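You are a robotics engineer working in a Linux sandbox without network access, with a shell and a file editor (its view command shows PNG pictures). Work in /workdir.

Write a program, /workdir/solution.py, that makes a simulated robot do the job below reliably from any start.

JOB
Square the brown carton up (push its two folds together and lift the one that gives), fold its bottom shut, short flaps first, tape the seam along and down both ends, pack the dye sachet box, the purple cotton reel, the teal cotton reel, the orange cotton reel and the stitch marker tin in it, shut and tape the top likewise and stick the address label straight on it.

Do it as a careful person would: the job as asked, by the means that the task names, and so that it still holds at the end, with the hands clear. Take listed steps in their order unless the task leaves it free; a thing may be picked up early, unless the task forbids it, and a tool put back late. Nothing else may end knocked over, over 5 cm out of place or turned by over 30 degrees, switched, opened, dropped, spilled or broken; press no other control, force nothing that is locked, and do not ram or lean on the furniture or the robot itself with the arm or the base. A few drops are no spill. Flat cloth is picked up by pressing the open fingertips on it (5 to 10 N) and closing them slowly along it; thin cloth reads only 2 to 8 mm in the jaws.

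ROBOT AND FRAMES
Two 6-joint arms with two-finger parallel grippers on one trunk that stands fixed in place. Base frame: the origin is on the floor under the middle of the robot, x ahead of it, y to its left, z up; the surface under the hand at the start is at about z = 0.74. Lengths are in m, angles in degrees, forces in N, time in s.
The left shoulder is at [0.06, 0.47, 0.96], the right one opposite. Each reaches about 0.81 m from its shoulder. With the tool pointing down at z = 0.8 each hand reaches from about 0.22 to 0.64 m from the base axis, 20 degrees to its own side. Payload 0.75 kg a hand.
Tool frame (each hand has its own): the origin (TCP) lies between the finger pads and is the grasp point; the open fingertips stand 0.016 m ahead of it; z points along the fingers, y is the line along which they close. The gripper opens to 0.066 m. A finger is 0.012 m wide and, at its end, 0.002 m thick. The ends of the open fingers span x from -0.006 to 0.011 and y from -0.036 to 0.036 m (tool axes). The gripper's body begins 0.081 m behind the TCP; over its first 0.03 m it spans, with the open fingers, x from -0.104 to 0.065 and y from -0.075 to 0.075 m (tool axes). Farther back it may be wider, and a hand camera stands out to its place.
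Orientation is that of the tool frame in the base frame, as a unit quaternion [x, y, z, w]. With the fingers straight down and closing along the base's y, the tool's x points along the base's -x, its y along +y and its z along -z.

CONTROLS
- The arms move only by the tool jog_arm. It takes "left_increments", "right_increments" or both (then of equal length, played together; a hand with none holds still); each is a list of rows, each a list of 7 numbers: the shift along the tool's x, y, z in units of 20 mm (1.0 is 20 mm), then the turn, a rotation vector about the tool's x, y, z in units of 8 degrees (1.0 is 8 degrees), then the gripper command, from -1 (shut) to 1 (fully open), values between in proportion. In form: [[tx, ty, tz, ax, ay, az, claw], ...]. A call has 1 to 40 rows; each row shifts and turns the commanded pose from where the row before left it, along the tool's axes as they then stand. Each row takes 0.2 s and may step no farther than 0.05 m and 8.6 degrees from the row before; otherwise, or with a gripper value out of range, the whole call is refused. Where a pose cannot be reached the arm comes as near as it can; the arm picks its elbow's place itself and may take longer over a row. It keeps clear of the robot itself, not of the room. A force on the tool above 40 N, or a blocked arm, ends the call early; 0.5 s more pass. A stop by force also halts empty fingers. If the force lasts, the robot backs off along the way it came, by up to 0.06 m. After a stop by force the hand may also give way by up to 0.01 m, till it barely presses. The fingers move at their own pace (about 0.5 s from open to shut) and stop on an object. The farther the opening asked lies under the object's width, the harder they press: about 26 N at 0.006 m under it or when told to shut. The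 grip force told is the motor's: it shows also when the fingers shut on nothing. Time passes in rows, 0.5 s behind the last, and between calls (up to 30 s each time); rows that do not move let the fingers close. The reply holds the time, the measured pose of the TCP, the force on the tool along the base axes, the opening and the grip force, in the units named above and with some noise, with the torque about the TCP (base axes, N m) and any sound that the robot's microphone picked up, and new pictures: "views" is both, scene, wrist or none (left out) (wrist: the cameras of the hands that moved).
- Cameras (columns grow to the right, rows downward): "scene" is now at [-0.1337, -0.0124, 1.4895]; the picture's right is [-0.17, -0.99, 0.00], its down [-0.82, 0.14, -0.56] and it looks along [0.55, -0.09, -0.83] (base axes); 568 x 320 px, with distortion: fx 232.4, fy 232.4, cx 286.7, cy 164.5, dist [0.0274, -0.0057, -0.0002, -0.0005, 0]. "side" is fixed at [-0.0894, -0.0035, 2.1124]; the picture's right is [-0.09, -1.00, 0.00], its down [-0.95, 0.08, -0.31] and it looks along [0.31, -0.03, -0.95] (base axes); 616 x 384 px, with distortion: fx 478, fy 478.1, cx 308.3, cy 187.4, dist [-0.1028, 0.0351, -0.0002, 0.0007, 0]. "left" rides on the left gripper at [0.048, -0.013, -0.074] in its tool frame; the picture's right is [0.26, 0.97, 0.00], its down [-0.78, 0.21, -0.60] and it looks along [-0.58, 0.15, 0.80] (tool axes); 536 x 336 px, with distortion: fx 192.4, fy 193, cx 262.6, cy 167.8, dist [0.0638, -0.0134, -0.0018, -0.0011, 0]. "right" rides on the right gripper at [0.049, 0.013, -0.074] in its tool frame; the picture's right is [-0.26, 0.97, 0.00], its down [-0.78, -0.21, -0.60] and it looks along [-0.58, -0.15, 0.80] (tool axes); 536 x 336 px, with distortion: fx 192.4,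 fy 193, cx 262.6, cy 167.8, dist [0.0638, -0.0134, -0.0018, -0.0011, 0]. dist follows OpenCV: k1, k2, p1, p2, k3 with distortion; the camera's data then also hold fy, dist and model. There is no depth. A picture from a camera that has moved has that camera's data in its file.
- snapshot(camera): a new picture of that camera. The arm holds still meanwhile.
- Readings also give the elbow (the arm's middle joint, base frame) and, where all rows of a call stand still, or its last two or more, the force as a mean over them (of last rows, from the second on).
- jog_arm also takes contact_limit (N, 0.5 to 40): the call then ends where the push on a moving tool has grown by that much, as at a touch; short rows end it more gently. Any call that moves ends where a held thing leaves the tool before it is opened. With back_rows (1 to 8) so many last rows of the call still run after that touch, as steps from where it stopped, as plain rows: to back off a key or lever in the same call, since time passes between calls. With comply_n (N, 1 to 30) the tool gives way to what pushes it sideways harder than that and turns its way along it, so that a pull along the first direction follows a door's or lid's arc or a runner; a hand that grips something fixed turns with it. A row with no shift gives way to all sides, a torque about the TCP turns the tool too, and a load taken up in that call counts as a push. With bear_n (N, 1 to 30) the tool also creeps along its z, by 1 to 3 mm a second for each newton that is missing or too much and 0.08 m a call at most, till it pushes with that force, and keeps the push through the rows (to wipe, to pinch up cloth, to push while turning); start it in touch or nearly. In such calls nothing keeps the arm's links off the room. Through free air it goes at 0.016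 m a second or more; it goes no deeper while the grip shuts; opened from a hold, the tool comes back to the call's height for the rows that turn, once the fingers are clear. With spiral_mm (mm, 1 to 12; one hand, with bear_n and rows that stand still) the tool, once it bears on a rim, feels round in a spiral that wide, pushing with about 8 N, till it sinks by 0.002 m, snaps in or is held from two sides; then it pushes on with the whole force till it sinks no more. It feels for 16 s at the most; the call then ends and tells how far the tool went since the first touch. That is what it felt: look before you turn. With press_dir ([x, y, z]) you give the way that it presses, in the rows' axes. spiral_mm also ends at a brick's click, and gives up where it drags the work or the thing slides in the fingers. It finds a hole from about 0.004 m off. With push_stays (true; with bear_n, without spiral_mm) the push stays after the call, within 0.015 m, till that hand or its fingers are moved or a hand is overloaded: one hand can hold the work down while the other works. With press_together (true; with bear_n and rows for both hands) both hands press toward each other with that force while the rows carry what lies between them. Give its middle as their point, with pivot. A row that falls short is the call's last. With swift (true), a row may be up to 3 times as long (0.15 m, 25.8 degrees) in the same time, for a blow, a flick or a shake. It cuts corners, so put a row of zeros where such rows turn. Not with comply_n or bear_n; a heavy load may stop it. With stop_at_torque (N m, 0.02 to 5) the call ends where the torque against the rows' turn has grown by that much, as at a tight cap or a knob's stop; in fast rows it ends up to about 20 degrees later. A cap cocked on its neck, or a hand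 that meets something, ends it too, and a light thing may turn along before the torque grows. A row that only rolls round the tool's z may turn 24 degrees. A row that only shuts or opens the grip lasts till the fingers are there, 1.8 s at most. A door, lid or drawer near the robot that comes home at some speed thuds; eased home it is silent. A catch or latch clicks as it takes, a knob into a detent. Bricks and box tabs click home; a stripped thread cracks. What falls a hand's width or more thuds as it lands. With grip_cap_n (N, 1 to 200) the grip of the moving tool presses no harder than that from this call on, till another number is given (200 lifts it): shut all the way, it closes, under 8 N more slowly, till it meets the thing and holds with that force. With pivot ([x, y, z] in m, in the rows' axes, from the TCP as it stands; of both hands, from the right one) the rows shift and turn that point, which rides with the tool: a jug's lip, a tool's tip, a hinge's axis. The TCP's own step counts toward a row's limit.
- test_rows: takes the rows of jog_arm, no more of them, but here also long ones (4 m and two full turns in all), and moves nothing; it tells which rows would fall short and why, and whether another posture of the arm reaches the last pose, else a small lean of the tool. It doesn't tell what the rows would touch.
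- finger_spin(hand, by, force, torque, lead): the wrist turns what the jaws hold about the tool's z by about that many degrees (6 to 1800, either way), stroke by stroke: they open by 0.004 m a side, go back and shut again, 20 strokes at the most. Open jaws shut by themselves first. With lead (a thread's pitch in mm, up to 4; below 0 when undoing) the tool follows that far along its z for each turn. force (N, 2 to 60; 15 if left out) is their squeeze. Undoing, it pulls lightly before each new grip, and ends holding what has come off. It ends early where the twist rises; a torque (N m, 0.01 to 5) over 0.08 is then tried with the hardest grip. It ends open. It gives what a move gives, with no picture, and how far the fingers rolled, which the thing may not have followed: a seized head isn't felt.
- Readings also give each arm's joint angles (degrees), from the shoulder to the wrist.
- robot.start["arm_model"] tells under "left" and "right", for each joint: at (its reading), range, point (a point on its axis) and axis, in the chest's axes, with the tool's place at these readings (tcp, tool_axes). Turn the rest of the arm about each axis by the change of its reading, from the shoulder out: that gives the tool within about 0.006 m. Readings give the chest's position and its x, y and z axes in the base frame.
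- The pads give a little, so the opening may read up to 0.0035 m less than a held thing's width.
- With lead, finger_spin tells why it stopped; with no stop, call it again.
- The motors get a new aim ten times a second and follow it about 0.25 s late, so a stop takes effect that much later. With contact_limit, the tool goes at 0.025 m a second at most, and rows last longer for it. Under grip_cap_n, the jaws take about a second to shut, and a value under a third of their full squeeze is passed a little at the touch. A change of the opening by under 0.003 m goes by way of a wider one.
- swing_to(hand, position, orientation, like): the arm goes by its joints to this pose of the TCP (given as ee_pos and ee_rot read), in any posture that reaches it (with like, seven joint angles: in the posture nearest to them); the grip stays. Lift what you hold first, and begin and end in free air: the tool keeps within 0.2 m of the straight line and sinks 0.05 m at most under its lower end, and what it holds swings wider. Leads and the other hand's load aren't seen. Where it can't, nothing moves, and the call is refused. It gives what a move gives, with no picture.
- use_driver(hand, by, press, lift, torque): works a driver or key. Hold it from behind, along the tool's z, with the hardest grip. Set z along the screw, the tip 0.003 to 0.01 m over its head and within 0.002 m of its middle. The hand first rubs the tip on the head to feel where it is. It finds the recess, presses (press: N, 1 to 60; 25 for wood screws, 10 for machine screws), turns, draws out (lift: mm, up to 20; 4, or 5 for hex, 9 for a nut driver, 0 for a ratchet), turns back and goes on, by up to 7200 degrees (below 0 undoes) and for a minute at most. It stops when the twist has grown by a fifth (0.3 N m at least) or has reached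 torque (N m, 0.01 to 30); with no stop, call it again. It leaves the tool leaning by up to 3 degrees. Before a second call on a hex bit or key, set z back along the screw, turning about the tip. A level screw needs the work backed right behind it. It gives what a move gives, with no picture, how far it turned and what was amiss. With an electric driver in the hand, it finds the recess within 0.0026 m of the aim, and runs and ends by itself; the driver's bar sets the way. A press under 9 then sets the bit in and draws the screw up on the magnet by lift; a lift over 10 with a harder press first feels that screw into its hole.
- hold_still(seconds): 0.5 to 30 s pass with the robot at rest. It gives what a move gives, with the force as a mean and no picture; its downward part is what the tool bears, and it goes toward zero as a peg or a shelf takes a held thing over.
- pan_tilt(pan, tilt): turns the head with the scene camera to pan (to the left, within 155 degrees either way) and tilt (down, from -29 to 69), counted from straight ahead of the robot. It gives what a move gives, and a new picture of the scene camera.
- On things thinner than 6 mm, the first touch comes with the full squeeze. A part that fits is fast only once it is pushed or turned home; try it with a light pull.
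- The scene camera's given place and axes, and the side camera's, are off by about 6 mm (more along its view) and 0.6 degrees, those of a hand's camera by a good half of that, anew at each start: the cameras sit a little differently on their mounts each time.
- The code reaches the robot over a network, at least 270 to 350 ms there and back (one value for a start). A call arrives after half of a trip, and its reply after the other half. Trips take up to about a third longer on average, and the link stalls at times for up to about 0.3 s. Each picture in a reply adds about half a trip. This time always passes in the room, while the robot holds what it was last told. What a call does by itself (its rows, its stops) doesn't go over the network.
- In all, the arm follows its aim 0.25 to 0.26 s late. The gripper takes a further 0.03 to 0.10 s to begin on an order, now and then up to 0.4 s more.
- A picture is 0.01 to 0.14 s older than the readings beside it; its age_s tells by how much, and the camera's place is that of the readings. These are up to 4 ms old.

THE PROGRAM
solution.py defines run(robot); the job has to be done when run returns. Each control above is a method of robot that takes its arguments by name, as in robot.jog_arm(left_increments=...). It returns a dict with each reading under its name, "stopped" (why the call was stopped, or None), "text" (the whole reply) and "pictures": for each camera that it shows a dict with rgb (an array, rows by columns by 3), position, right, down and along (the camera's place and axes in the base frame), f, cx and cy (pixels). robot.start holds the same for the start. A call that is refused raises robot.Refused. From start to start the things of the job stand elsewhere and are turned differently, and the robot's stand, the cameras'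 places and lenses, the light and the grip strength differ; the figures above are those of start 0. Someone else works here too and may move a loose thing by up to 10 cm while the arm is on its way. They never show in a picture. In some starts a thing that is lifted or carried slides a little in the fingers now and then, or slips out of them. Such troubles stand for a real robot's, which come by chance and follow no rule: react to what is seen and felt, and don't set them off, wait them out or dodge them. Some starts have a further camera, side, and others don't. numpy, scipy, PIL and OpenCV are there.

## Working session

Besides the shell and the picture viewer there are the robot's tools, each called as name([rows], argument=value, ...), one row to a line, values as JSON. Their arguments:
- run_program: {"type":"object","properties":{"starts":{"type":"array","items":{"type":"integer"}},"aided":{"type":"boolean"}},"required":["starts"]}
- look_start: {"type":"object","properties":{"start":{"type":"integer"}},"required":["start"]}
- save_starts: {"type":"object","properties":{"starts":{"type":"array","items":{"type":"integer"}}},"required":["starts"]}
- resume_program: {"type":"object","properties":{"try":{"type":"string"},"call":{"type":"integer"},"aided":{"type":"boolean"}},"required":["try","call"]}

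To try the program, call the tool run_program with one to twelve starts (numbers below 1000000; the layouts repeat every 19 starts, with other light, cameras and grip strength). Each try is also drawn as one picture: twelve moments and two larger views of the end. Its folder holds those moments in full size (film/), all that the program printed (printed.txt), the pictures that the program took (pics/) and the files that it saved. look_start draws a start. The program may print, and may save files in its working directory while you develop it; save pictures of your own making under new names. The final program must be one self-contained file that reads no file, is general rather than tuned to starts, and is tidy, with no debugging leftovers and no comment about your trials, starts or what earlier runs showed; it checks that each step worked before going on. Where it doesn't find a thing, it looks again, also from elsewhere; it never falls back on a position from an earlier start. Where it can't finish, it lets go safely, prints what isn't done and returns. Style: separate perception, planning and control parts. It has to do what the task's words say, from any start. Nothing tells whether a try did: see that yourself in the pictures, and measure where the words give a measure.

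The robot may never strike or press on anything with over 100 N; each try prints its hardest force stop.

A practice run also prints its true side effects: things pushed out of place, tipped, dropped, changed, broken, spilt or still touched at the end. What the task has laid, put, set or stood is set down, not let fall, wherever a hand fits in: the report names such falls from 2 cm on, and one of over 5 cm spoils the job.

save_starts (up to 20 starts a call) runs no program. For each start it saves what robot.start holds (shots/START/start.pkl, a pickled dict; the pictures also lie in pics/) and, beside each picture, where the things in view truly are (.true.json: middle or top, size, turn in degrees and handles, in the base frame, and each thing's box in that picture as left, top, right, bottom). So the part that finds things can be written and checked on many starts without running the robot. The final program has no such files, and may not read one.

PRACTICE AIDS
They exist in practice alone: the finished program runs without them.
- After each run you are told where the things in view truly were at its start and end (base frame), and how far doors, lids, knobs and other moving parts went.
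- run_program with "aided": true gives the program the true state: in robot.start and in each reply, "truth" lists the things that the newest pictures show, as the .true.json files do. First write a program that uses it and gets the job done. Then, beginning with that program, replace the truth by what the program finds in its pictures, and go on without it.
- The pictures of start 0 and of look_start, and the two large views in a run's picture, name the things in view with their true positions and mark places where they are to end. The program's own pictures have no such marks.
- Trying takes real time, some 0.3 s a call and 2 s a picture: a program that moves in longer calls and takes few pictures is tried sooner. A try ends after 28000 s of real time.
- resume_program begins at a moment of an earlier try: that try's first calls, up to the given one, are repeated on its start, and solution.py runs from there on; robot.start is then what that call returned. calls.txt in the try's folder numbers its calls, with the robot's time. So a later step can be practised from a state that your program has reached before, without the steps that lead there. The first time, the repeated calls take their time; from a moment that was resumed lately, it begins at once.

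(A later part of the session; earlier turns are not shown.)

```bash
cd /workdir; sed -n 420,805p dev/src/3_planning.py
```

```text
    passed = np.vstack([apply(step, hand) for step in (pose, pose @ shift(z=-0.03), hover(pose), shift(z=0.03) @ pose, shift(z=0.06) @ pose)])
    above_table = apply(pose, hand[hand[:, 2] < -0.04])[:, 2].min() - TABLE - 0.006
    return min(min(clearance(passed, obstacles), above_table) / 0.006, margin / 4)


def item_grasp(side, name, place, tilt, obstacles):
    """The pose that takes a thing with the most room for a hand and its joints, and its ease."""
    yaws = (0, 180) if name in TURNS else range(0, 360, 15)
    poses = [place @ turn(Z, yaw) @ item_grip(name, tilt) for yaw in yaws]
    return max(((pose, min(grasp_ease(side, pose, wide_enough(name), obstacles), 4)) for pose in poses),
               key=lambda entry: entry[1] - abs(joints_for(side, entry[0])[5]) / 400)


def packing_way(carton, name):
    """The poses that take a thing from above the flaps down to its slot."""
    along, across, height, yaw, tilt = SLOTS[name]
    floor = carton.pose @ shift(z=-WALL / 2 - CARD / 2)
    return [floor @ placed(x, across, z, yaw) @ item_grip(name, tilt)
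            for x, z in ((min(along, -0.02), WALL + FLAP + 0.012), (along, height + 0.06), (along, height))]


# ---- Taping --------------------------------------------------------------------------
# The right hand draws the gun from the carton's +x end to its -x end.

GUN_WEIGHT, GUN_CENTRE = 4.5, np.array([0.03, 0.0, 0.0])


def handle_grip(slant):
    """The TCP's pose in the gun's frame, the fingers slanted towards the roller."""
    return aimed((-0.055, GUN_HANDLE[1], -0.008), sin(slant) * X - cos(slant) * Z, X)


# Lifted, the gun sinks in the fingers until its handle lies against the hand.
HANGING_GRIP = handle_grip(49)


def gun_grasp(place, obstacles):
    """The TCP's pose on the lying gun that is nearest to the hanging grip."""
    for slant, askew in sorted(grid((44, 35, 25, 15, 5), (0, -5, 5, -10, 10, -14, 14)), key=lambda pair: 2 * abs(pair[1]) - pair[0]):
        grip = handle_grip(slant)
        pose = place @ shift(z=GUN_SIZE[2] / 2) @ placed(*origin(grip), askew) @ shift(*-origin(grip)) @ grip
        if path_margin("right", between(shift(z=0.17) @ pose, pose, 8)) > 3 and clearance(arm_points("right", joints_for("right", pose), hand_points()), obstacles) > 0.012:
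            return pose
    raise Unreachable("the right hand cannot grasp the tape gun")


def on_fingertips(pose):
    """The pose raised or lowered till the open fingertips touch the table."""
    return shift(z=TABLE - apply(pose, hand_points())[:, 2].min()) @ pose


def gun_view(place, grasp):
    """Where the hand's camera has the gun in view before it is taken."""
    return shift(*0.04 * place[:3, 0] + 0.15 * Z) @ grasp


def way_off(name, place, grasp):
    """The poses that take the open hand from a thing to where its camera has it in view."""
    if name == "tape gun":
        return [shift(z=0.07) @ grasp, gun_view(place, grasp)]
    return [grasp @ shift(z=-0.04), hover(grasp)]


def gun_load(grip):
    def drum(centre, radius, half, count):
        return np.array([centre + (radius * cos(angle), radius * sin(angle), side)
                         for angle in np.arange(count) * 360 / count for side in (-half, half)])

    outline = np.vstack([grid((-0.15, -0.1), (-0.028, -0.006), (-0.016, 0.016)), drum(GUN_HUB, ROLL_RADIUS, 0.025, 12),
                         drum(GUN_ROLLER, ROLLER_RADIUS, 0.028, 6), [(0.09, -0.052, -0.029)]])
    return Load(GUN_WEIGHT, apply(inverse(grip), GUN_CENTRE), apply(inverse(grip), outline))


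def roller_goal(rim, grip, along, height, lean, push=(0.0, 0.0), aside=0.0):
    """The roller's axle across the seam; the handle leans forward from upright; push is along and up."""
    gun = aimed((along, aside, height), -Y, sin(lean) * X - cos(lean) * Z) @ shift(*-GUN_ROLLER)
    return Goal(gun @ grip, np.array([push[0], 0, push[1]]), apply(inverse(grip), GUN_ROLLER)).within(rim)


def roller_goals(rim, grip, stages):
    return [roller_goal(rim, grip, *stage) for stage in stages]


TAPE_BESIDE = (0.12, 0.03, 0, (0, 0), -0.16)
TAPE_READY = [(0.145, -0.01, 0, (0, 0), -0.11), (0.145, -0.035, -2)]
TAPE_FAR_WALL = [(0.135, -0.045, -4), (0.128, -0.045, -4, (-9, 0)), (0.128, 0.0, -4, (-9, 0))]
TAPE_FAR_HALF = [(0.127, 0.012, -2, (-5, 0)), (0.122, 0.024, 0, (-1, 0)), (0.086, 0.024, 4), (0.084, 0.015, 6, (-1, -10)),
                 (0.05, 0.015, 12, (-1, -10)), (0.0, 0.015, 15, (-1, -10))]
TAPE_NEAR_HALF = [(-0.115, 0.015, 20, (-1, -10)), (-0.14, 0.012, 26, (0, -3))]
TAPE_NEAR_WALL = [(-0.145, 0.005, 47), (-0.138, 0.0, 54), (-0.128, 0.0, 57, (11, -1), 0.004), (-0.128, -0.04, 57, (11, 0), 0.004)]
TAPE_CUT = [(-0.126, -0.048, 38, (12, 0), 0.004)]
TAPE_LEAVE = [(-0.135, -0.05, 40), (-0.15, -0.04, 40), (-0.15, 0.05, 35)]


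def seam_hold(rim, along=-0.075):
    """Holds both long flaps down near the end where the tape finishes."""
    return [press_goal(rim, np.array([along, 0, height]), X, 45, force)
            for height, force in ((0.1, 0), (0.06, 0), (0.0, 16))]


def side_hold(rim):
    """Holds the carton beside the gun's way."""
    return [press_goal(rim, np.array([-0.01, aside, height]), -Y, 50, force)
            for aside, height, force in ((0.09, 0.05, 0), (0.06, 0.015, 0), (0.06, 0.0, 20))]


# ---- The label -----------------------------------------------------------------------
# Its frame has x from the end that stands out of the feeder to the other end.

LABEL_ON_RIM = shift(y=0.03)
PINCHED = 0.014 - LABEL_LENGTH / 2
LABEL_DROOP = 15


def label_goals(frame, askew, stages):
    """The left hand's fingers above one another; a stage gives their tips' place along and above the label, their pitch and the opening."""
    return [Goal(shift(along, 0, height) @ turn(Z, askew) @ fingertips((0, 0, 0), cos(pitch) * X - sin(pitch) * Z, -Y), opening=opening).within(frame)
            for along, height, pitch, opening in stages]


LABEL_APPROACH = [(PINCHED - 0.04, 0.06, 19, 0.02), (PINCHED - 0.03, 0, 19, 0.02)]
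LABEL_PINCH = [(PINCHED, 0, 19, 0.02)] + [(PINCHED, 0, 19, 0.0)] * 4
LABEL_PEEL = [(PINCHED - 0.005, 0.02, 19, 0.0), (PINCHED - 0.01, 0.05, 19, 0.0), (PINCHED - 0.03, 0.11, 15, 0.0)]
LABEL_ARRIVE = [(-0.034, 0.1, 15, 0.0), (-0.034, 0.06, 15, 0.0)]
LABEL_LAY = [(-0.034, 0.044, 15, 0.0), (-0.039, 0.03, 17, 0.0), (-0.0425, 0.016, 21, 0.0), (PINCHED, 0.007, 26, 0.0)]
LABEL_LEAVE = [(PINCHED, 0.01, 26, 0.008)] * 3 + [(-0.072, 0.012, 31, 0.008), (-0.085, 0.03, 34, 0.008), (-0.09, 0.07, 30, 0.008)]
LABEL_LOAD = Load(0.0, np.zeros(3), grid((-0.038, 0.038), (0, 0.03), (0.06, 0.11)))


def held_label(frame, askew, stage):
    """Where the label hangs while the hand is at a stage."""
    along, height, pitch, _ = stage
    return frame @ shift(along, 0, height) @ turn(apply(turn(Z, askew), Y), pitch + LABEL_DROOP) @ shift(-PINCHED)


def smoothing_goals(side, frame, stages):
    """A hand's fingertips side by side on the label; a stage gives their place towards the hand's end, their height and their force."""
    end, lean = -OUTWARD[side], {"left": 45, "right": 36}[side]
    return [replace(press_goal(frame, np.array([end * along, 0, height]), -end * X, lean, force), opening=0.045)
            for along, height, force in stages]


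SMOOTH_READY = [(0.11, 0.07, 0)]
SMOOTH_DOWN = [(0.018, 0.06, 0), (0.018, 0.012, 0)]
SMOOTH_TOUCH, SMOOTH_HOLD = [(0.018, 0, 0)], [(0.018, 0, 18)]
SMOOTH_RUB = [(0.018, 0, 6), (0.059, 0, 6), (0.059, 0.012, 0), (0.018, 0.012, 0)]


# ---- Choosing the places of the work -------------------------------------------------

@dataclass(frozen=True)
class Sweep:
    """What some work needs round its place: the hands' poses, and points that hands, gun and carton pass through."""
    paths: list
    points: np.ndarray

    @classmethod
    def of(cls, cartons, *works, held=()):
        """Each work is a path of goals for one hand or both; held lists the points of what the right one holds in the last."""
        paths, points = [], [place_points(carton.panels(), *edge_points(carton.panels(), 0.02)[:2]) for carton in cartons]
        for work in works:
            for side, goals in work.items():
                paths.append((side, [goal.pose for goal in goals]))
                for row in straight_rows({side: goals[0]}, {side: goals}, (0.03, 12))[side]:
                    points.append(apply(row.pose, hand_points(row.opening or 0.0)))
                    if work is works[-1] and len(held):
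                        points.append(apply(row.pose, held))
        points = np.vstack(points)
        return cls(paths, points[np.unique(np.round(points / 0.012), axis=0, return_index=True)[1]])

    def margin(self, place):
        return min(path_margin(side, [place @ pose for pose in poses]) for side, poses in self.paths)

    def room(self, place, obstacles):
        return clearance(apply(place, self.points), obstacles)


@cache
def squaring_sweep():
    bed = np.eye(4)
    tube = lying_carton(bed, 87)
    return Sweep.of([lying_carton(bed, skew) for skew in (FLAT_SKEW, 45, 87)],
                    fold_goals(bed, sum(unfolding(FLAT_SKEW), []) + FOLD_LEAVE),
                    wall_goals(standing_up(tube, tube)[0]))


def on_table(upper, lower):
    """The standing carton, in the frame of its place."""
    carton = replace(standing_carton(np.eye(4), lower), upper=upper)
    return replace(carton, pose=shift(z=-TABLE) @ carton.pose)


@cache
def packing_sweep():
    tube, upright, spread = on_table((0,) * 4, (0,) * 4), on_table((0,) * 4, SHUT), on_table((-80, 0, -80, 0), SHUT)
    slots = [{"left": [Goal(pose) for pose in packing_way(upright, name)]} for name in ITEMS]
    return Sweep.of([tube, upright, spread], wall_goals(standing_up(tube, tube)[-1]), wall_goals(turning_upright(upright, upright)[-1]),
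                    spreading_goals(upright.rim, sum(long_flap_spread(), [])), *slots,
                    *(short_flap_goals(sum(short_flap_fold(carton.rim), [])) for carton in (tube, upright)))


@cache
def taping_sweep(bottom_up):
    carton = on_table(SHUT, (0,) * 4 if bottom_up else SHUT)
    rim = carton.rim
    works = [short_flap_goals(short_flap_carry(rim, rim)[1]), long_flap_goals(rim, sum(long_flap_fold(0 if bottom_up else SPREAD), [])),
             {"left": seam_hold(rim)}, {"left": side_hold(rim)}]
    if bottom_up:
        works.append(wall_goals(turning_upright(carton, carton)[0]))
    stages = [TAPE_BESIDE] + TAPE_READY + TAPE_FAR_WALL + TAPE_FAR_HALF + TAPE_NEAR_HALF + TAPE_NEAR_WALL + TAPE_CUT + TAPE_LEAVE
    return Sweep.of([carton], *works, {"right": roller_goals(rim, HANGING_GRIP, stages)}, held=gun_load(HANGING_GRIP).points)


@cache
def peeling_sweep(askew):
    return Sweep.of([], {"left": label_goals(shift(z=LABEL_HEIGHT - TABLE), askew, LABEL_APPROACH + LABEL_PINCH + LABEL_PEEL)})


@cache
def labelling_sweep(askew):
    carton = on_table(SHUT, SHUT)
    label = carton.rim @ LABEL_ON_RIM
    return Sweep.of([carton], {"left": label_goals(label, askew, LABEL_ARRIVE + LABEL_LAY + LABEL_LEAVE)},
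                    {"left": smoothing_goals("left", label, SMOOTH_DOWN + SMOOTH_RUB)},
                    {"right": smoothing_goals("right", label, SMOOTH_READY + SMOOTH_DOWN + SMOOTH_RUB)})


def flat_outline(bed):
    return apply(bed, grid(np.linspace(0.001 - HALF_LENGTH, 2 * HALF_WIDTH + HALF_LENGTH, 20), np.linspace(-1, 1, 14) * (WALL / 2 + FLAP), (CARD,)))


def footprint(place):
    return apply(place, grid(np.linspace(-1, 1, 12) * HALF_LENGTH, np.linspace(-1, 1, 9) * HALF_WIDTH, (0.02,)))


def overhang(place, table):
    return max(0.0, table.corners()[:, 0].min() - footprint(place)[:, 0].min())


def best_place(sweep, candidates, fixed, cost):
    """The place at the least cost among those that leave the joints and the sweep the most room."""
    def merit(place):
        ease = min(sweep.margin(place) / 6, 1)
        return -np.inf if ease < 0 else min(ease, sweep.room(place, fixed) / 0.018) - cost(place)
    best = max(candidates, key=merit)
    if sweep.margin(best) < 0:
        raise Unreachable("there is no place on the table where both arms can work")
    return best


def places_on(xs, ys, yaws):
    return [placed(x, y, TABLE, yaw) for x, y, yaw in grid(xs, ys, yaws)]


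@dataclass(frozen=True)
class Stations:
    """Where the carton is squared, where it is stood and packed, and where its bottom and its top are taped."""
    bed: np.ndarray
    pack: np.ndarray
    bottom: np.ndarray
    top: np.ndarray

    def busy(self, bed=None):
        """The points near the table that the work passes through; bed is where the carton lies, if it still does."""
        points = [apply(self.pack, packing_sweep().points), apply(self.bottom, taping_sweep(True).points)]
        points += [footprint(place) for place in between(self.pack, self.bottom, 6)]
        if bed is not None:
            points += [apply(self.bed, squaring_sweep().points), flat_outline(blend(bed, self.bed, 0.5)), flat_outline(self.bed)]
        points = np.vstack(points)
        return points[points[:, 2] < TABLE + REEL[2] + 0.015]


def choose_bed(bed, places):
    """Where the flat carton is best squared: where it lies, if that will do."""
    fixed = bulks(places, *ITEMS) + [BASE_PLATE]
    beds = [bed] + places_on(np.arange(0.315, 0.45, 0.01), np.arange(-0.19, 0.06, 0.02), (-90,))
    return best_place(squaring_sweep(), beds, fixed, lambda place: 0.45 * (place is not bed) + 0.5 * apart(place, bed)[0])


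def choose_stations(bed, places, table):
    fixed = bulks(places, *ITEMS) + [BASE_PLATE]
    pack = best_place(packing_sweep(), places_on(np.arange(0.28, 0.345, 0.01), np.arange(-0.03, 0.025, 0.01), (-97, -90, -84)), fixed,
                      lambda place: 4 * overhang(place, table) + 2 * origin(place)[1])
    candidates = places_on(np.arange(0.31, 0.365, 0.005), np.arange(-0.115, -0.05, 0.01), (-42, -39, -36, -33))
    bottom, top = (best_place(taping_sweep(bottom_up), candidates, fixed, lambda place: overhang(place, table) + origin(place)[1])
                   for bottom_up in (True, False))
    return Stations(choose_bed(bed, places), pack, bottom, top)


def choose_labelling(place, places, table):
    """How far askew the fingers take the label, and where the carton stands meanwhile: at its present place, if that will do."""
    fixed, feeder = bulks(places) + [BASE_PLATE], places["address label"]

    def merit(option):
        askew, spot = option
        peeling, labelling = peeling_sweep(askew), labelling_sweep(askew)
        ease = min(peeling.margin(feeder) / 6, peeling.room(feeder, [block(spot, (2 * HALF_LENGTH, 2 * HALF_WIDTH, WALL + 2 * CARD))]) / 0.02, 1)
        if ease > 0:
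            ease = min(ease, labelling.margin(spot) / 6, labelling.room(spot, fixed) / 0.012)
        return ease - abs(askew) / 80 - 0.3 * (spot is not place) - 0.5 * apart(spot, place)[0] - 4 * overhang(spot, table)

    spots = [place] + places_on(np.arange(0.3, 0.39, 0.02), np.arange(-0.27, -0.06, 0.02), (heading(place),))
    return max(itertools.product(range(10, -41, -10), spots), key=merit)


# ---- Moving things out of the way ----------------------------------------------------

TILTS = (0, -12, 12, -24, 24, -35, 35, -45, -6, 6, -18, 18, -30, 30, -40, 21, -21)
AMPLE = 2


@dataclass(frozen=True)
class Transfer:
    """A thing to be moved to a spot, by which hand at what tilt, and how easily it is taken."""
    name: str
    spot: np.ndarray
    side: str
    tilt: float
    ease: float


@dataclass(frozen=True)
class Clearing:
    """Plans where the things wait: out of the busy points, and where they can be taken for packing."""
    busy: np.ndarray
    table: Box
    carton: Box
    open_carton: Box

    def fine(self, name, places, ease=1.3):
        """Whether a thing can stay where it is."""
        packed = list(ITEMS)[:list(ITEMS).index(name) + 1]
        around = bulks(places, *packed) + [BASE_PLATE, self.open_carton]
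        return (clearance(self.busy, bulk(name, places[name])) > 0.008
                and item_grasp("left", name, places[name], SLOTS[name][4], around)[1] >= ease)

    def spots(self, name, places, for_good):
        """Free places for a thing, those with room all round first; for good, they are clear of the work."""
        near, left = self.table.corners()[:, 0].min(), self.table.corners()[:, 1].max()
        others, spots = bulks(places, name) + [self.carton], []
        best = np.array([0.35, 0.2 if for_good else 0.0, TABLE])
        for spot in places_on(np.arange(near + 0.015, 0.6, 0.015), np.arange(left - 0.03, best[1] - 0.2, -0.015), (0, 45, 90, 135) if name in TURNS else (0,)):
            outline = apply(spot, grid((-1, 0, 1), (-1, 0, 1), (0.1, 0.5)) * ITEMS[name] * (0.5, 0.5, 1))
            gaps = np.array([clearance(self.busy, bulk(name, spot)) - 0.018 if for_good else 1, clearance(outline, others) - 0.008,
                             left - outline[:, 1].max(), outline[:, 0].min() - near + 0.015])
            if gaps.min() > 0:
                spots.append((np.minimum(gaps, 0.022).sum() - 0.03 * length(origin(spot) - best), spot))
        return [spot for _, spot in sorted(spots, key=lambda entry: -entry[0])][:80]

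    def transfer(self, side, name, places):
        """The left hand puts a thing where it is fine; the right one puts it where the left one can take it with ease."""
        around = bulks(places, name) + [BASE_PLATE, self.carton]
        eases = {}
        for tilt in TILTS:
            eases[tilt] = min(item_grasp(side, name, places[name], tilt, around)[1], AMPLE)
            if list(eases.values()).count(AMPLE) == 3:
                break
        tilts = [tilt for tilt in sorted(eases, key=lambda tilt: -eases[tilt]) if eases[tilt] > 0][:3]
        good = [other for other in ITEMS if other in places and other != name and self.fine(other, places)]

        def serves(spot):
            after = {**places, name: spot}
            if side == "right":
                return item_grasp("left", name, spot, 0, around)[1] >= AMPLE
            return all(self.fine(other, after) for other in [name] + good if length(origin(after[other]) - origin(spot)) < 0.16)

        for spot in filter(serves, self.spots(name, places, side == "left") if tilts else []):
            for tilt in tilts:
                if item_grasp(side, name, spot, tilt, around)[1] >= 1.2:
                    return Transfer(name, spot, side, tilt, eases[tilt])
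        return None

    def next_transfer(self, places):
        """The thing to move next; None if none need or can be moved."""
        misplaced = [name for name in ITEMS if name in places and not self.fine(name, places, 0.8)]
        options = {}
        for name in misplaced:
            options["left", name] = self.transfer("left", name, places)
            if options["left", name] and options["left", name].ease >= AMPLE:
                return options["left", name]
        if max((option.ease for option in options.values() if option), default=0) < 1.3:
            for name in misplaced:
                around = bulks(places, name) + [BASE_PLATE, self.carton]
                if all(item_grasp("left", name, places[name], tilt, around)[1] < 1.3 for tilt in TILTS):
                    options["right", name] = self.transfer("right", name, places)
        return max(filter(None, options.values()), key=lambda option: option.ease, default=None)
```

```bash
cd /workdir; cat dev/src/2_perception.py
```

```text
# ======================================================================================
# Perception
# ======================================================================================

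TABLE_COLOUR = np.array([0.8, 0.92, 1.0])
WORKTOP = grid(np.arange(0.24, 0.5, 0.01), np.arange(-0.5, 0.3, 0.01), (TABLE,))


def ramp(value, low, high):
    """0 at low and 1 at high, linear between them."""
    return np.clip((value - low) / (high - low), 0, 1).astype(np.float32)


class Shot:
    """One picture with its camera. Until calibrated, the camera is where the robot says."""

    def __init__(self, name, picture, joints=None):
        self.name, self.joints, self.rgb = name, joints, picture["rgb"]
        self.pose = aimed(picture["position"], picture["along"], np.array(picture["right"]))
        self.mount = self.pose if joints is None else inverse(tool_pose(name, joints)) @ self.pose
        self.focal = np.array([picture["f"], picture.get("fy", picture["f"])])
        self.centre = np.array([picture["cx"], picture["cy"]])
        self.distortion = picture.get("dist", (0.0,) * 5)
        self.gains = np.ones(3)

    @property
    def eye(self):
        return origin(self.pose)

    def locate(self, offsets, mount_error):
        """Moves the camera to where the arm's joint offsets and the error of its mount put it."""
        carrier = np.eye(4) if self.joints is None else tool_pose(self.name, self.joints + offsets)
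        self.pose = carrier @ self.mount @ shift(*mount_error[:3]) @ spin(mount_error[3:])

    def project(self, points):
        local = (points - self.eye) @ self.pose[:3, :3]
        x, y = np.moveaxis(local[..., :2] / np.maximum(local[..., 2:], 1e-3), -1, 0)
        k1, k2, p1, p2, k3 = self.distortion
        r2 = np.minimum(x * x + y * y, 3.5)
        radial = 1 + r2 * (k1 + r2 * (k2 + r2 * k3))
        bent = [x * radial + 2 * p1 * x * y + p2 * (r2 + 2 * x * x), y * radial + p1 * (r2 + 2 * y * y) + 2 * p2 * x * y]
        return np.stack(bent, axis=-1) * self.focal + self.centre

    def shows(self, points):
        pixels = self.project(points)
        inside = np.all((pixels >= 1) & (pixels <= np.array(self.rgb.shape[1::-1]) - 2), axis=-1)
        return inside & ((points - self.eye) @ self.pose[:3, 2] > 0.02)

    def read(self, channel, pixels):
        """A channel's values at the given pixels, of any array shape."""
        table = np.float32(pixels).reshape(-1, pixels.shape[-2], 2)
        values = cv2.remap(channel, table, None, cv2.INTER_LINEAR, borderMode=cv2.BORDER_REPLICATE)
        return values.reshape(pixels.shape[:-1] + channel.shape[2:])

    def at(self, channel, points):
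        """A channel's values at points in space; 0 where they are out of the picture."""
        return self.read(channel, self.project(points)) * self.shows(points)

    @cached_property
    def untoned(self):
        """The picture, smoothed, with the camera's flattening of bright colours undone."""
        linear = (np.float32(self.rgb) / 255)**2.2
        return cv2.GaussianBlur((linear / (1 - 0.65 * linear))**(1 / 2.2), (0, 0), 0.7)

    def worktop(self):
        """The colours seen where the table's top is."""
        points = WORKTOP[self.shows(WORKTOP)]
        return self.read(self.untoned, self.project(points)) if len(points) else np.zeros((0, 3))

    def table_colour(self):
        """The colour that the bare table has in this picture."""
        colours = self.worktop()
        total = colours.sum(axis=1)
        pale = (total > 0.7 * np.percentile(total, 80)) & (colours[:, 0] - colours[:, 2] < 0.07 * total)
        return np.median(colours[pale], axis=0)

    @cached_property
    def colour(self):
        """The picture, balanced and exposed so that the table has its true colour."""
        colours = self.worktop() * self.gains / TABLE_COLOUR
        exposures = colours.mean(axis=1)
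        table = (np.ptp(colours, axis=1) < 0.12 * exposures) & (exposures > 0.5)
        exposure = np.median(exposures[table]) if table.sum() > 60 else 1.0
        return np.float32(self.untoned * self.gains / exposure)

    @cached_property
    def light(self):
        return self.colour.mean(axis=2)

    @cached_property
    def warmth(self):
        """About 0.2 on card, 0 on white and grey, and -0.07 on the table."""
        return (self.colour[..., 0] - self.colour[..., 2]) / (3 * self.light + 0.15)

    @cached_property
    def card(self):
        """1 on card and other warm colours, -1 on light or cold ones, 0 on the dark arms, which may hide card."""
        light = ramp(self.warmth, 0.1, 0.05) * ramp(self.light, 0.45, 0.6)
        cold = ramp(self.warmth, -0.02, -0.05) * ramp(self.light, 0.2, 0.3)
        return ramp(self.warmth, 0.075, 0.13) * ramp(self.light, 0.1, 0.2) - np.maximum(light, cold)

    @cached_property
    def hues(self):
        """For each colour that the things have, how much a pixel is of it, from 0 to 1."""
        red, green, blue = np.moveaxis(self.colour / (3 * self.light[..., None] + 0.15), -1, 0)
        lit = ramp(self.light, 0.35, 0.5)
        hues = {"purple": ramp(np.minimum(red, blue) - green, 0.03, 0.1),
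                "teal": ramp(np.minimum(green, blue) - red, 0.1, 0.19) * ramp(self.light, 0.15, 0.25),
                "orange": ramp(red - blue, 0.25, 0.33) * ramp(green - blue, 0.06, 0.12),
                "red": ramp(red - green, 0.15, 0.27) * ramp(np.abs(green - blue), 0.1, 0.06),
                "bright": ramp(self.light, 0.5, 1.0)}
        plain = 1 - np.maximum.reduce([hues[name] for name in ("purple", "teal", "orange", "red")])
        paleness = ramp(self.warmth, -0.055, -0.02)
        hues["white"] = paleness * ramp(self.warmth, 0.15, 0.11) * plain * ramp(self.light, 0.5, 0.75)
        hues["table"] = (1 - paleness) * plain * lit
        return hues


# ---- Finding a shape in views from above ---------------------------------------------

class Chart:
    """A square grid of cells on a level plane, onto which pictures and shapes are drawn."""

    def __init__(self, centre, half, cell):
        self.centre, self.cell, self.middle = np.array(centre, float), cell, int(round(half / cell))
        steps = np.arange(-self.middle, self.middle + 1) * cell
        self.points = self.centre + np.stack([*np.meshgrid(steps, steps), np.zeros((len(steps),) * 2)], axis=-1)

    def shadow(self, boxes, eye):
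        """The cells that blocks cover as seen from eye."""
        mask = np.zeros(self.points.shape[:2], np.uint8)
        for box in boxes:
            rays = box.corners() - eye
            spots = eye + rays * ((self.centre[2] - eye[2]) / np.minimum(rays[:, 2], -0.02))[:, None]
            cells = ((spots - self.centre)[:, :2] / self.cell + self.middle) * 16
            cv2.fillConvexPoly(mask, cv2.convexHull(np.int32(np.round(cells))), 1, shift=4)
        return np.float32(mask)


def correlate(values, template):
    return cv2.filter2D(values, -1, template, borderType=cv2.BORDER_CONSTANT)


@dataclass(frozen=True)
class Patch:
    """A level part of a pattern, and how much each hue seen there speaks for the thing.

    It is the band from inner to outer round a rectangle, which may be as small as a point.
    """
    height: float
    hues: dict
    outer: float
    inner: float = -1.0
    half: tuple = (0.0, 0.0)
    centre: tuple = (0.0, 0.0)

    def stencil(self, chart, yaw):
        distance = outside(np.abs(apply(turn(Z, -yaw), chart.points)[..., :2] - self.centre) - self.half)
        cover = ramp(np.minimum(self.outer - distance, distance - self.inner), -chart.cell / 2, chart.cell / 2)
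        return cover / cover.sum()

    def size(self):
        return length(self.centre) + length(self.half) + self.outer


def reel_pattern(hue):
    top, radius = TABLE + REEL[2], REEL[0] / 2
    return [Patch(top, {hue: 0.5, "white": -0.2, "table": -0.5}, radius, 0.016), Patch(top, {hue: -0.3, "white": 0.2}, 0.015),
            Patch(TABLE + REEL[2] / 2, {hue: 0.3, "table": -0.3}, radius),
            Patch(TABLE + REEL[2] / 2, {hue: -0.3, "table": 0.2}, radius + 0.025, radius + 0.01)]


def dye_box_pattern():
    long, short, height = ITEMS["dye sachet box"]
    half = (long / 2, short / 2)
    inside, around = {"white": 0.3, "purple": 0.3, "table": -0.3}, {"white": -0.2, "purple": -0.2, "table": 0.2}
    return [Patch(TABLE + height, {"purple": 0.5}, 0, half=half)] + [
        patch for level in (TABLE, TABLE + height) for patch in (Patch(level, inside, 0, half=half), Patch(level, around, 0.012, 0, half))]


def tin_pattern():
    """A white lid; the side is bare metal, which mirrors what is near."""
    top, radius = TABLE + TIN[2], TIN[0] / 2
    coloured = dict.fromkeys(("purple", "teal", "orange", "red"), -0.6)
    return [Patch(top, {"white": 0.7, "table": -0.6, **coloured}, radius), Patch(top, {"white": -0.6, "table": 0.2}, radius + 0.012, radius),
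            Patch(TABLE, {"white": 0.1, "table": -0.1}, radius)]


LABEL_HALF = (LABEL_LENGTH / 2, LABEL_WIDTH / 2)
PATTERNS = {
    "purple cotton reel": reel_pattern("purple"),
    "teal cotton reel": reel_pattern("teal"),
    "orange cotton reel": reel_pattern("orange"),
    "dye sachet box": dye_box_pattern(),
    "stitch marker tin": tin_pattern(),
    "address label": [Patch(LABEL_HEIGHT, {"white": 0.4, "table": -0.4}, 0, half=LABEL_HALF),
                      Patch(LABEL_HEIGHT, {"bright": 0.6}, 0, -0.007, LABEL_HALF),
                      Patch(LABEL_HEIGHT, {"bright": -0.6, "white": -0.1}, 0.01, 0, LABEL_HALF)],
    "tape gun": [Patch(TABLE + 0.055, {"red": 0.4, "orange": -0.3, "table": -0.3}, 0.038, centre=GUN_HUB[:2]),
                 Patch(TABLE + 0.055, {"orange": 0.3, "red": -0.3, "table": -0.3}, ROLL_RADIUS, 0.039, centre=GUN_HUB[:2]),
                 Patch(TABLE + 0.03, {"red": 0.4, "table": -0.4}, 0, half=(0.06, 0.0115), centre=GUN_HANDLE[:2]),
                 Patch(TABLE + 0.03, {"red": -0.3}, 0.02, 0, (0.06, 0.0115), GUN_HANDLE[:2])],
    "leaflet": [Patch(TABLE, {"white": 0.6, "table": -0.6}, 0, half=(0.01, 0.21), centre=(0.01, 0)),
                Patch(TABLE, {"white": -0.6, "table": 0.4}, 0, half=(0.01, 0.21), centre=(-0.01, 0)),
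                Patch(TABLE, {"white": -0.2}, 0, half=(0.01, 0.02), centre=(0.01, 0.235)),
                Patch(TABLE, {"white": -0.2}, 0, half=(0.01, 0.02), centre=(0.01, -0.235))],
}
TURNS = {"dye sachet box": range(-90, 90, 10), "address label": range(-42, 43, 6), "tape gun": range(-180, 180, 6),
         "leaflet": range(-30, 31, 3)}


def match(shots, pattern, centre, radius, yaws, cell, others=()):
    """The pose on the table where a pattern fits the pictures best, and its best score in any one of them.

    What the pictures show of the other things does not count.
    """
    size = max(patch.size() for patch in pattern)
    charts = {patch.height: Chart((*centre[:2], patch.height), radius + size, cell) for patch in pattern}
    chart, stencil = Chart((*centre[:2], TABLE), radius + size, cell), Chart((0, 0, 0), size + cell, cell)
    allowed = length(chart.points - chart.centre) <= radius
    for box in others:
        allowed &= box.distance(chart.points + 0.01 * Z) > 0.012
    distances = [length(chart.points - shot.eye) for shot in shots]
    sharpness = [np.maximum(ramp((shot.eye[2] - TABLE) / far, 0.5, 0.65), ramp(far, 0.28, 0.22)) for shot, far in zip(shots, distances)]
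    worth = {height: [sharp * (1 - level.shadow(others, shot.eye)) for shot, sharp in zip(shots, sharpness)]
             for height, level in charts.items()}
    views = [[shot.at(sum(weight * shot.hues[hue] for hue, weight in patch.hues.items()), charts[patch.height].points) * share
              for shot, share in zip(shots, worth[patch.height])] for patch in pattern]
    best = (-np.inf, (0, 0), 0)
    for yaw in yaws:
        score = sum(correlate(np.float32(sum(seen)), patch.stencil(stencil, yaw)) for patch, seen in zip(pattern, views))
        index = np.unravel_index(np.argmax(np.where(allowed, score, -np.inf)), allowed.shape)
        best = max(best, (score[index], index, yaw), key=lambda entry: entry[0])
    _, index, yaw = best
    singly = sum(np.array([correlate(np.float32(view), patch.stencil(stencil, yaw))[index] for view in seen])
                 for patch, seen in zip(pattern, views))
    return placed(*chart.points[index], yaw), singly.max() * allowed[index]


def find(shots, name, centre, radius, others=(), least=0.35):
    """Where the named thing stands within radius of centre, among the blocks of other things; None if it does not show."""
    yaws = TURNS.get(name, (0,))
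    pose, _ = match(shots, PATTERNS[name], centre, radius, yaws, 0.004, others)
    yaws = heading(pose) + np.linspace(-0.75, 0.75, 7) * (yaws[1] - yaws[0]) if name in TURNS else yaws
    pose, score = match(shots, PATTERNS[name], origin(pose), 0.008, yaws, 0.001 if name != "leaflet" else 0.003, others)
    find.score, find.pose = score, pose  #DEV
    return pose if score > least else None


def table_top(shot):
    """The part of the table that is seen to be there, as a flat block."""
    chart = Chart((0.4, -0.1, TABLE), 0.8, 0.005)
    bare = (shot.at(shot.hues["table"] * (shot.light > 0.58), chart.points) > 0.4) & (np.abs(chart.points[..., 0] - 0.4) < 0.2)
    _, parts, sizes, _ = cv2.connectedComponentsWithStats(cv2.morphologyEx(np.uint8(bare), cv2.MORPH_OPEN, np.ones((3, 3))))
    points = chart.points[(parts > 0) & (sizes[parts, cv2.CC_STAT_AREA] > 400)]
    (near, right), (_, left) = np.percentile(points[:, :2], (1, 99), axis=0)
    return block(shift((near + 0.8) / 2, (left + right) / 2, TABLE), (0.8 - near, left - right, 0.0))


def search_carton(shots, carton, radius, turns):
    """The carton shifted by up to radius and turned by one of the turns to where most card shows."""
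    centre = origin(carton.pose)
    chart, stencil = Chart(centre, 0.3 + radius, 0.005), Chart(centre, 0.3, 0.005)
    views = [shot.at(shot.card, chart.points) for shot in shots]
    within = length(chart.points - centre) <= radius
    best = (-np.inf, carton)
    for angle in turns:
        turned = replace(carton, pose=placed(*centre, angle) @ shift(*-centre) @ carton.pose)
        panels, score = turned.panels(), 0
        for shot, view in zip(shots, views):
            inside = stencil.shadow(panels, shot.eye)
            border = cv2.dilate(inside, np.ones((9, 9))) - inside
            score = score + correlate(view, (inside - border) / max(inside.sum(), 1))
        cell = np.unravel_index(np.argmax(np.where(within, score, -np.inf)), within.shape)
        if score[cell] > best[0]:
            best = (score[cell], replace(turned, pose=shift(*chart.points[cell] - centre) @ turned.pose))
    return best[1]


# ---- Fitting a model of blocks to the outline of the card ----------------------------

def edge_points(boxes, spacing=0.008):
    """Points along the long edges of blocks: the block's index, the point in its frame, the edge's axis."""
    index, local, axis = [], [], []
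    for number, box in enumerate(boxes):
        for along in np.flatnonzero(box.half > spacing):
            shares = [(-1, 1)] * 3
            shares[along] = np.linspace(-0.9, 0.9, int(2 * box.half[along] / spacing))
            points = grid(*shares) * box.half
            index += [number] * len(points)
            axis += [along] * len(points)
            local.append(points)
    return np.array(index), np.vstack(local), np.array(axis)


def place_points(boxes, index, local):
    poses = np.array([box.pose for box in boxes])[index]
    return np.einsum("nij,nj->ni", poses[:, :3, :3], local) + poses[:, :3, 3]


@dataclass
class Outline:
    """Points of a model's outline in a picture, and where along its normals the card was seen to end."""
    index: np.ndarray
    local: np.ndarray
    normal: np.ndarray
    seen: np.ndarray

    def misfit(self, shot, boxes):
        """In pixels."""
        return np.sum((shot.project(place_points(boxes, self.index, self.local)) - self.seen) * self.normal, axis=1)


def trace_outline(shot, boxes, reach, sign):
    """Looks for the end of the card within reach pixels of the model's outline; with sign -1 the card is outside of it."""
    index, local, axis = edge_points(boxes)
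    points = place_points(boxes, index, local)
    poses = np.array([box.pose for box in boxes])[index]
    outward = np.cross(points - shot.eye, poses[np.arange(len(axis)), :3, axis])
    outward *= (np.sign(np.sum(outward * (points - poses[:, :3, 3]), axis=1)) / (length(outward) + 1e-9))[:, None]
    pixel = length(points - shot.eye)[:, None] / shot.focal[0]
    keep = shot.shows(points)
    for probe, box in itertools.product((points + 0.0002 * outward, points + 4 * pixel * outward), boxes):
        keep &= ~box.hit(shot.eye, probe)
    if not keep.any():
        return Outline(index[keep], local[keep], np.zeros((0, 2)), np.zeros((0, 2)))
    start = shot.project(points[keep])
    tangent = shot.project(points[keep] + 1e-3 * poses[np.arange(len(axis)), :3, axis][keep]) - start
    normal = tangent[:, ::-1] * (-1, 1) / (length(tangent)[:, None] + 1e-9)
    normal *= np.sign(np.sum((shot.project((points + 1e-3 * outward)[keep]) - start) * normal, axis=1))[:, None]
    steps = np.arange(-reach - 3, reach + 4)
    lines = start[:, None] + steps[:, None] * normal[:, None]
    warmth, card = sign * shot.read(shot.warmth, lines), sign * shot.read(shot.card, lines)
    slope = warmth[:, 2:-4] - warmth[:, 4:-2]
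    merit = slope * (card[:, :-6] > 0.5) * (card[:, 6:] < -0.5) * (1 - 0.5 * np.abs(steps[3:-3]) / reach)
    row, best = np.arange(len(start)), np.clip(merit.argmax(axis=1), 1, 2 * reach - 1)
    before, peak, after = (slope[row, best + step] for step in (-1, 0, 1))
    fine = np.clip(0.5 * (before - after) / np.minimum(before - 2 * peak + after, -1e-6), -0.5, 0.5)
    found = merit[row, best] > 0.02
    seen = start + (best - reach + fine)[:, None] * normal
    return Outline(index[keep][found], local[keep][found], normal[found], seen[found])


def fit_outline(shots, build, spread, reaches, sign=1, noise=3.0):
    """The parameters that bring a model's outline onto the card's in all pictures.

    build(parameters) returns the model's blocks and may move the cameras. The parameters
    start at 0 and are expected to be within spread. Returns them, and for each picture
    the misfits of its outline points.
    """
    x = np.zeros(len(spread))
    for reach in reaches:
        boxes = build(x * spread)
        outlines = [trace_outline(shot, boxes, reach, sign) for shot in shots]

        def misfits(values):
            model = build(values * spread)
            return [outline.misfit(shot, model) for shot, outline in zip(shots, outlines)]

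        first = np.concatenate(misfits(x))
        slopes = np.column_stack([np.concatenate(misfits(x + 0.01 * axis)) - first for axis in np.eye(len(x))]) / 0.01
        step = np.zeros(len(x))
        for scale in np.geomspace(reach, max(0.7, reach / 6), 6):
            weighted = slopes.T / (noise**2 * (1 + ((first + slopes @ step) / scale)**2))
            step = -np.linalg.solve(weighted @ slopes + np.eye(len(x)), weighted @ first + x)
        x += step
    return x * spread, misfits(x)


def covers(shots, carton):
    """Whether the carton's model covers the card in the pictures, and little else.

    The top of the upright carton does not count, since other things may show there.
    """
    chart = Chart(origin(carton.pose), 0.3, 0.003)
    ignored = [BASE_PLATE] + [block(carton.rim, (0.2, 0.145, 0))] * (carton.lower == SHUT)
    inside, around = [], []
    for shot in shots:
        shadow = chart.shadow(carton.panels(), shot.eye)
        card = shot.at(shot.card, chart.points) * (1 - chart.shadow(ignored, shot.eye))
        inside.append(card[cv2.erode(shadow, np.ones((3, 3))) > 0])
        around.append(card[cv2.dilate(shadow, np.ones((9, 9))) > cv2.dilate(shadow, np.ones((5, 5)))])
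    inside, around = (np.mean(card > 0.5) / (np.mean(np.abs(card) > 0.5) + 1e-9) for card in map(np.concatenate, (inside, around)))
    covers.last = f"in {inside:.3f} around {around:.2f}"  #DEV
    return inside > 0.94 and around < 0.35


def confirmed(shots, carton, misfits):
    """Whether the carton's model covers the card, and the card ends at the model's outline."""
    close = np.abs(np.concatenate(misfits)) < 2
    covers(shots, carton), say("      confirm", covers.last, close.sum(), "%.2f" % (close.sum() / max(1, len(close))))  #DEV
    return covers(shots, carton) and close.sum() > max(60, 0.75 * len(close))


def nudged(carton, x, y, yaw):
    """The carton shifted on the table and turned about its middle."""
    centre = origin(carton.pose)
    return replace(carton, pose=placed(*centre + (x, y, 0), yaw) @ shift(*-centre) @ carton.pose)


def locate_carton(shots, guesses):
    """The carton as the pictures show it, starting from the first of the guesses that leads there; else None."""
    for (radius, turns), guess in itertools.product(((0.02, range(-8, 9, 4)), (0.16, range(-40, 41, 5))), guesses):
        start = search_carton(shots, guess, radius, turns)
        flaps = [1e-3 if guess.lying or guess.upper == SHUT else 3 if abs(angle) < 10 else 10 for angle in guess.upper]

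        def varied(values):
            moved = nudged(start, *values[:3])
            return replace(moved, skew=start.skew + values[3], upper=tuple(np.round(start.upper + values[4:], 2))).resting()

        spread = np.array([0.015, 0.015, 5, 6] + flaps)
        values, misfits = fit_outline(shots, lambda values: varied(values).panels(), spread, (16, 10, 6, 3))
        if confirmed(shots, varied(values), misfits):
            return varied(values)
    return None


def taped_shares(shots, rim):
    """How much of the tape's lane is warmer than the card beside it: down the -x end, along the seam and down the +x end."""
    across, down = np.linspace(-0.012, 0.012, 5), np.linspace(-0.015, -0.04, 6)
    lanes = [(grid((-HALF_LENGTH,), across, down), -X), (grid(np.linspace(-0.1, 0.1, 21), across, (0,)), Z),
             (grid((HALF_LENGTH,), across, down), X)]
    shares = []
    for points, normal in lanes:
        taped = np.zeros(len(points), bool)
        for shot in shots:
            if unit(apply(inverse(rim), shot.eye) - points.mean(axis=0)) @ normal > 0.15:
                lane, *beside = (shot.at(shot.warmth, apply(rim, points + aside * Y)) for aside in (0, -0.048, 0.048))
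                taped |= lane > np.maximum(np.median(beside, axis=1).max(), 0.17) + 0.04
                say("      lane", shot.name, normal, np.percentile(lane, (5, 50, 95)).round(2), np.median(beside, axis=1).round(2))  #DEV
        shares.append(taped.mean())
    return np.array(shares)


def locate_gun(shots, tcp, grip):
    """How the hand at tcp holds the gun, as the TCP's pose in the gun's frame; None if it does not show."""
    def varied(values):
        return shift(*origin(grip) + values[:3]) @ spin(values[3:]) @ shift(*-origin(grip)) @ grip

    spread = np.array([0.004, 0.002, 0.004, 0.7, 5, 0.7])
    values, misfits = fit_outline(shots, lambda values: gun_blocks(tcp @ inverse(varied(values))), spread, (20, 12, 6, 3))
    close = np.abs(np.concatenate(misfits)) < 2
    say("      gun fit", values, [len(m) for m in misfits], close.mean())  #DEV
    return varied(values) if close.sum() > max(15, 0.6 * len(close)) else None


def locate_label(shots, frame, tilting):
    """The label's pose in a frame near which it is expected, in front of card; None if it does not show."""
    def build(values):
        return [Box(frame @ placed(*values[:4]) @ spin([*values[4:], 0]), np.array([*LABEL_HALF, 1e-4]))]

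    spread = np.array([0.008, 0.008, tilting / 2000, 8, tilting / 2, tilting])
    values, misfits = fit_outline(shots, build, spread, (24, 12, 6, 3), sign=-1)
    close = np.abs(np.concatenate(misfits)) < 2
    say("      label fit", values, [len(m) for m in misfits], close.sum())  #DEV
    return placed(*values[:2], 0, values[3]) if close.sum() > max(10, 0.6 * len(close)) else None


# ---- Calibration ---------------------------------------------------------------------

@dataclass
class Calibration:
    """How the arms' joints and the cameras differ from what the robot tells, and the cameras' colour gains."""
    offsets: dict = field(default_factory=lambda: {name: np.zeros(6) for name in SIDES + ("scene",)})
    mounts: dict = field(default_factory=lambda: {name: np.zeros(6) for name in SIDES + ("scene",)})
    gains: dict = field(default_factory=dict)

    def balance(self, shots):
        """Sets the gains of the shots' cameras from the colour of the table."""
        for name in {shot.name for shot in shots}:
            self.gains[name] = TABLE_COLOUR / np.median([shot.table_colour() for shot in shots if shot.name == name], axis=0)

    def correct(self, shot):
        shot.locate(self.offsets[shot.name], self.mounts[shot.name])
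        shot.gains = self.gains.get(shot.name, shot.gains)
        return shot

    def solve(self, shots, flat):
        """Fits offsets and mounts to the flat carton's outline; returns that carton and the misfits."""
        joint, mount = [0.8] * 3 + [2.5] * 3, [0.003] * 3 + [0.35] * 3
        spread = np.array([0.02, 0.02, 3] + 2 * (joint + mount) + [0.006] * 3 + [0.6] * 3)

        def build(values):
            self.offsets["left"], self.mounts["left"], self.offsets["right"], self.mounts["right"], \
                self.mounts["scene"] = values[3:].reshape(5, 6)
            for shot in shots:
                self.correct(shot)
            return nudged(flat, *values[:3]).panels()

        values, misfits = fit_outline(shots, build, spread, (40, 24, 12, 6, 3))
        return nudged(flat, *values[:3]), misfits
```

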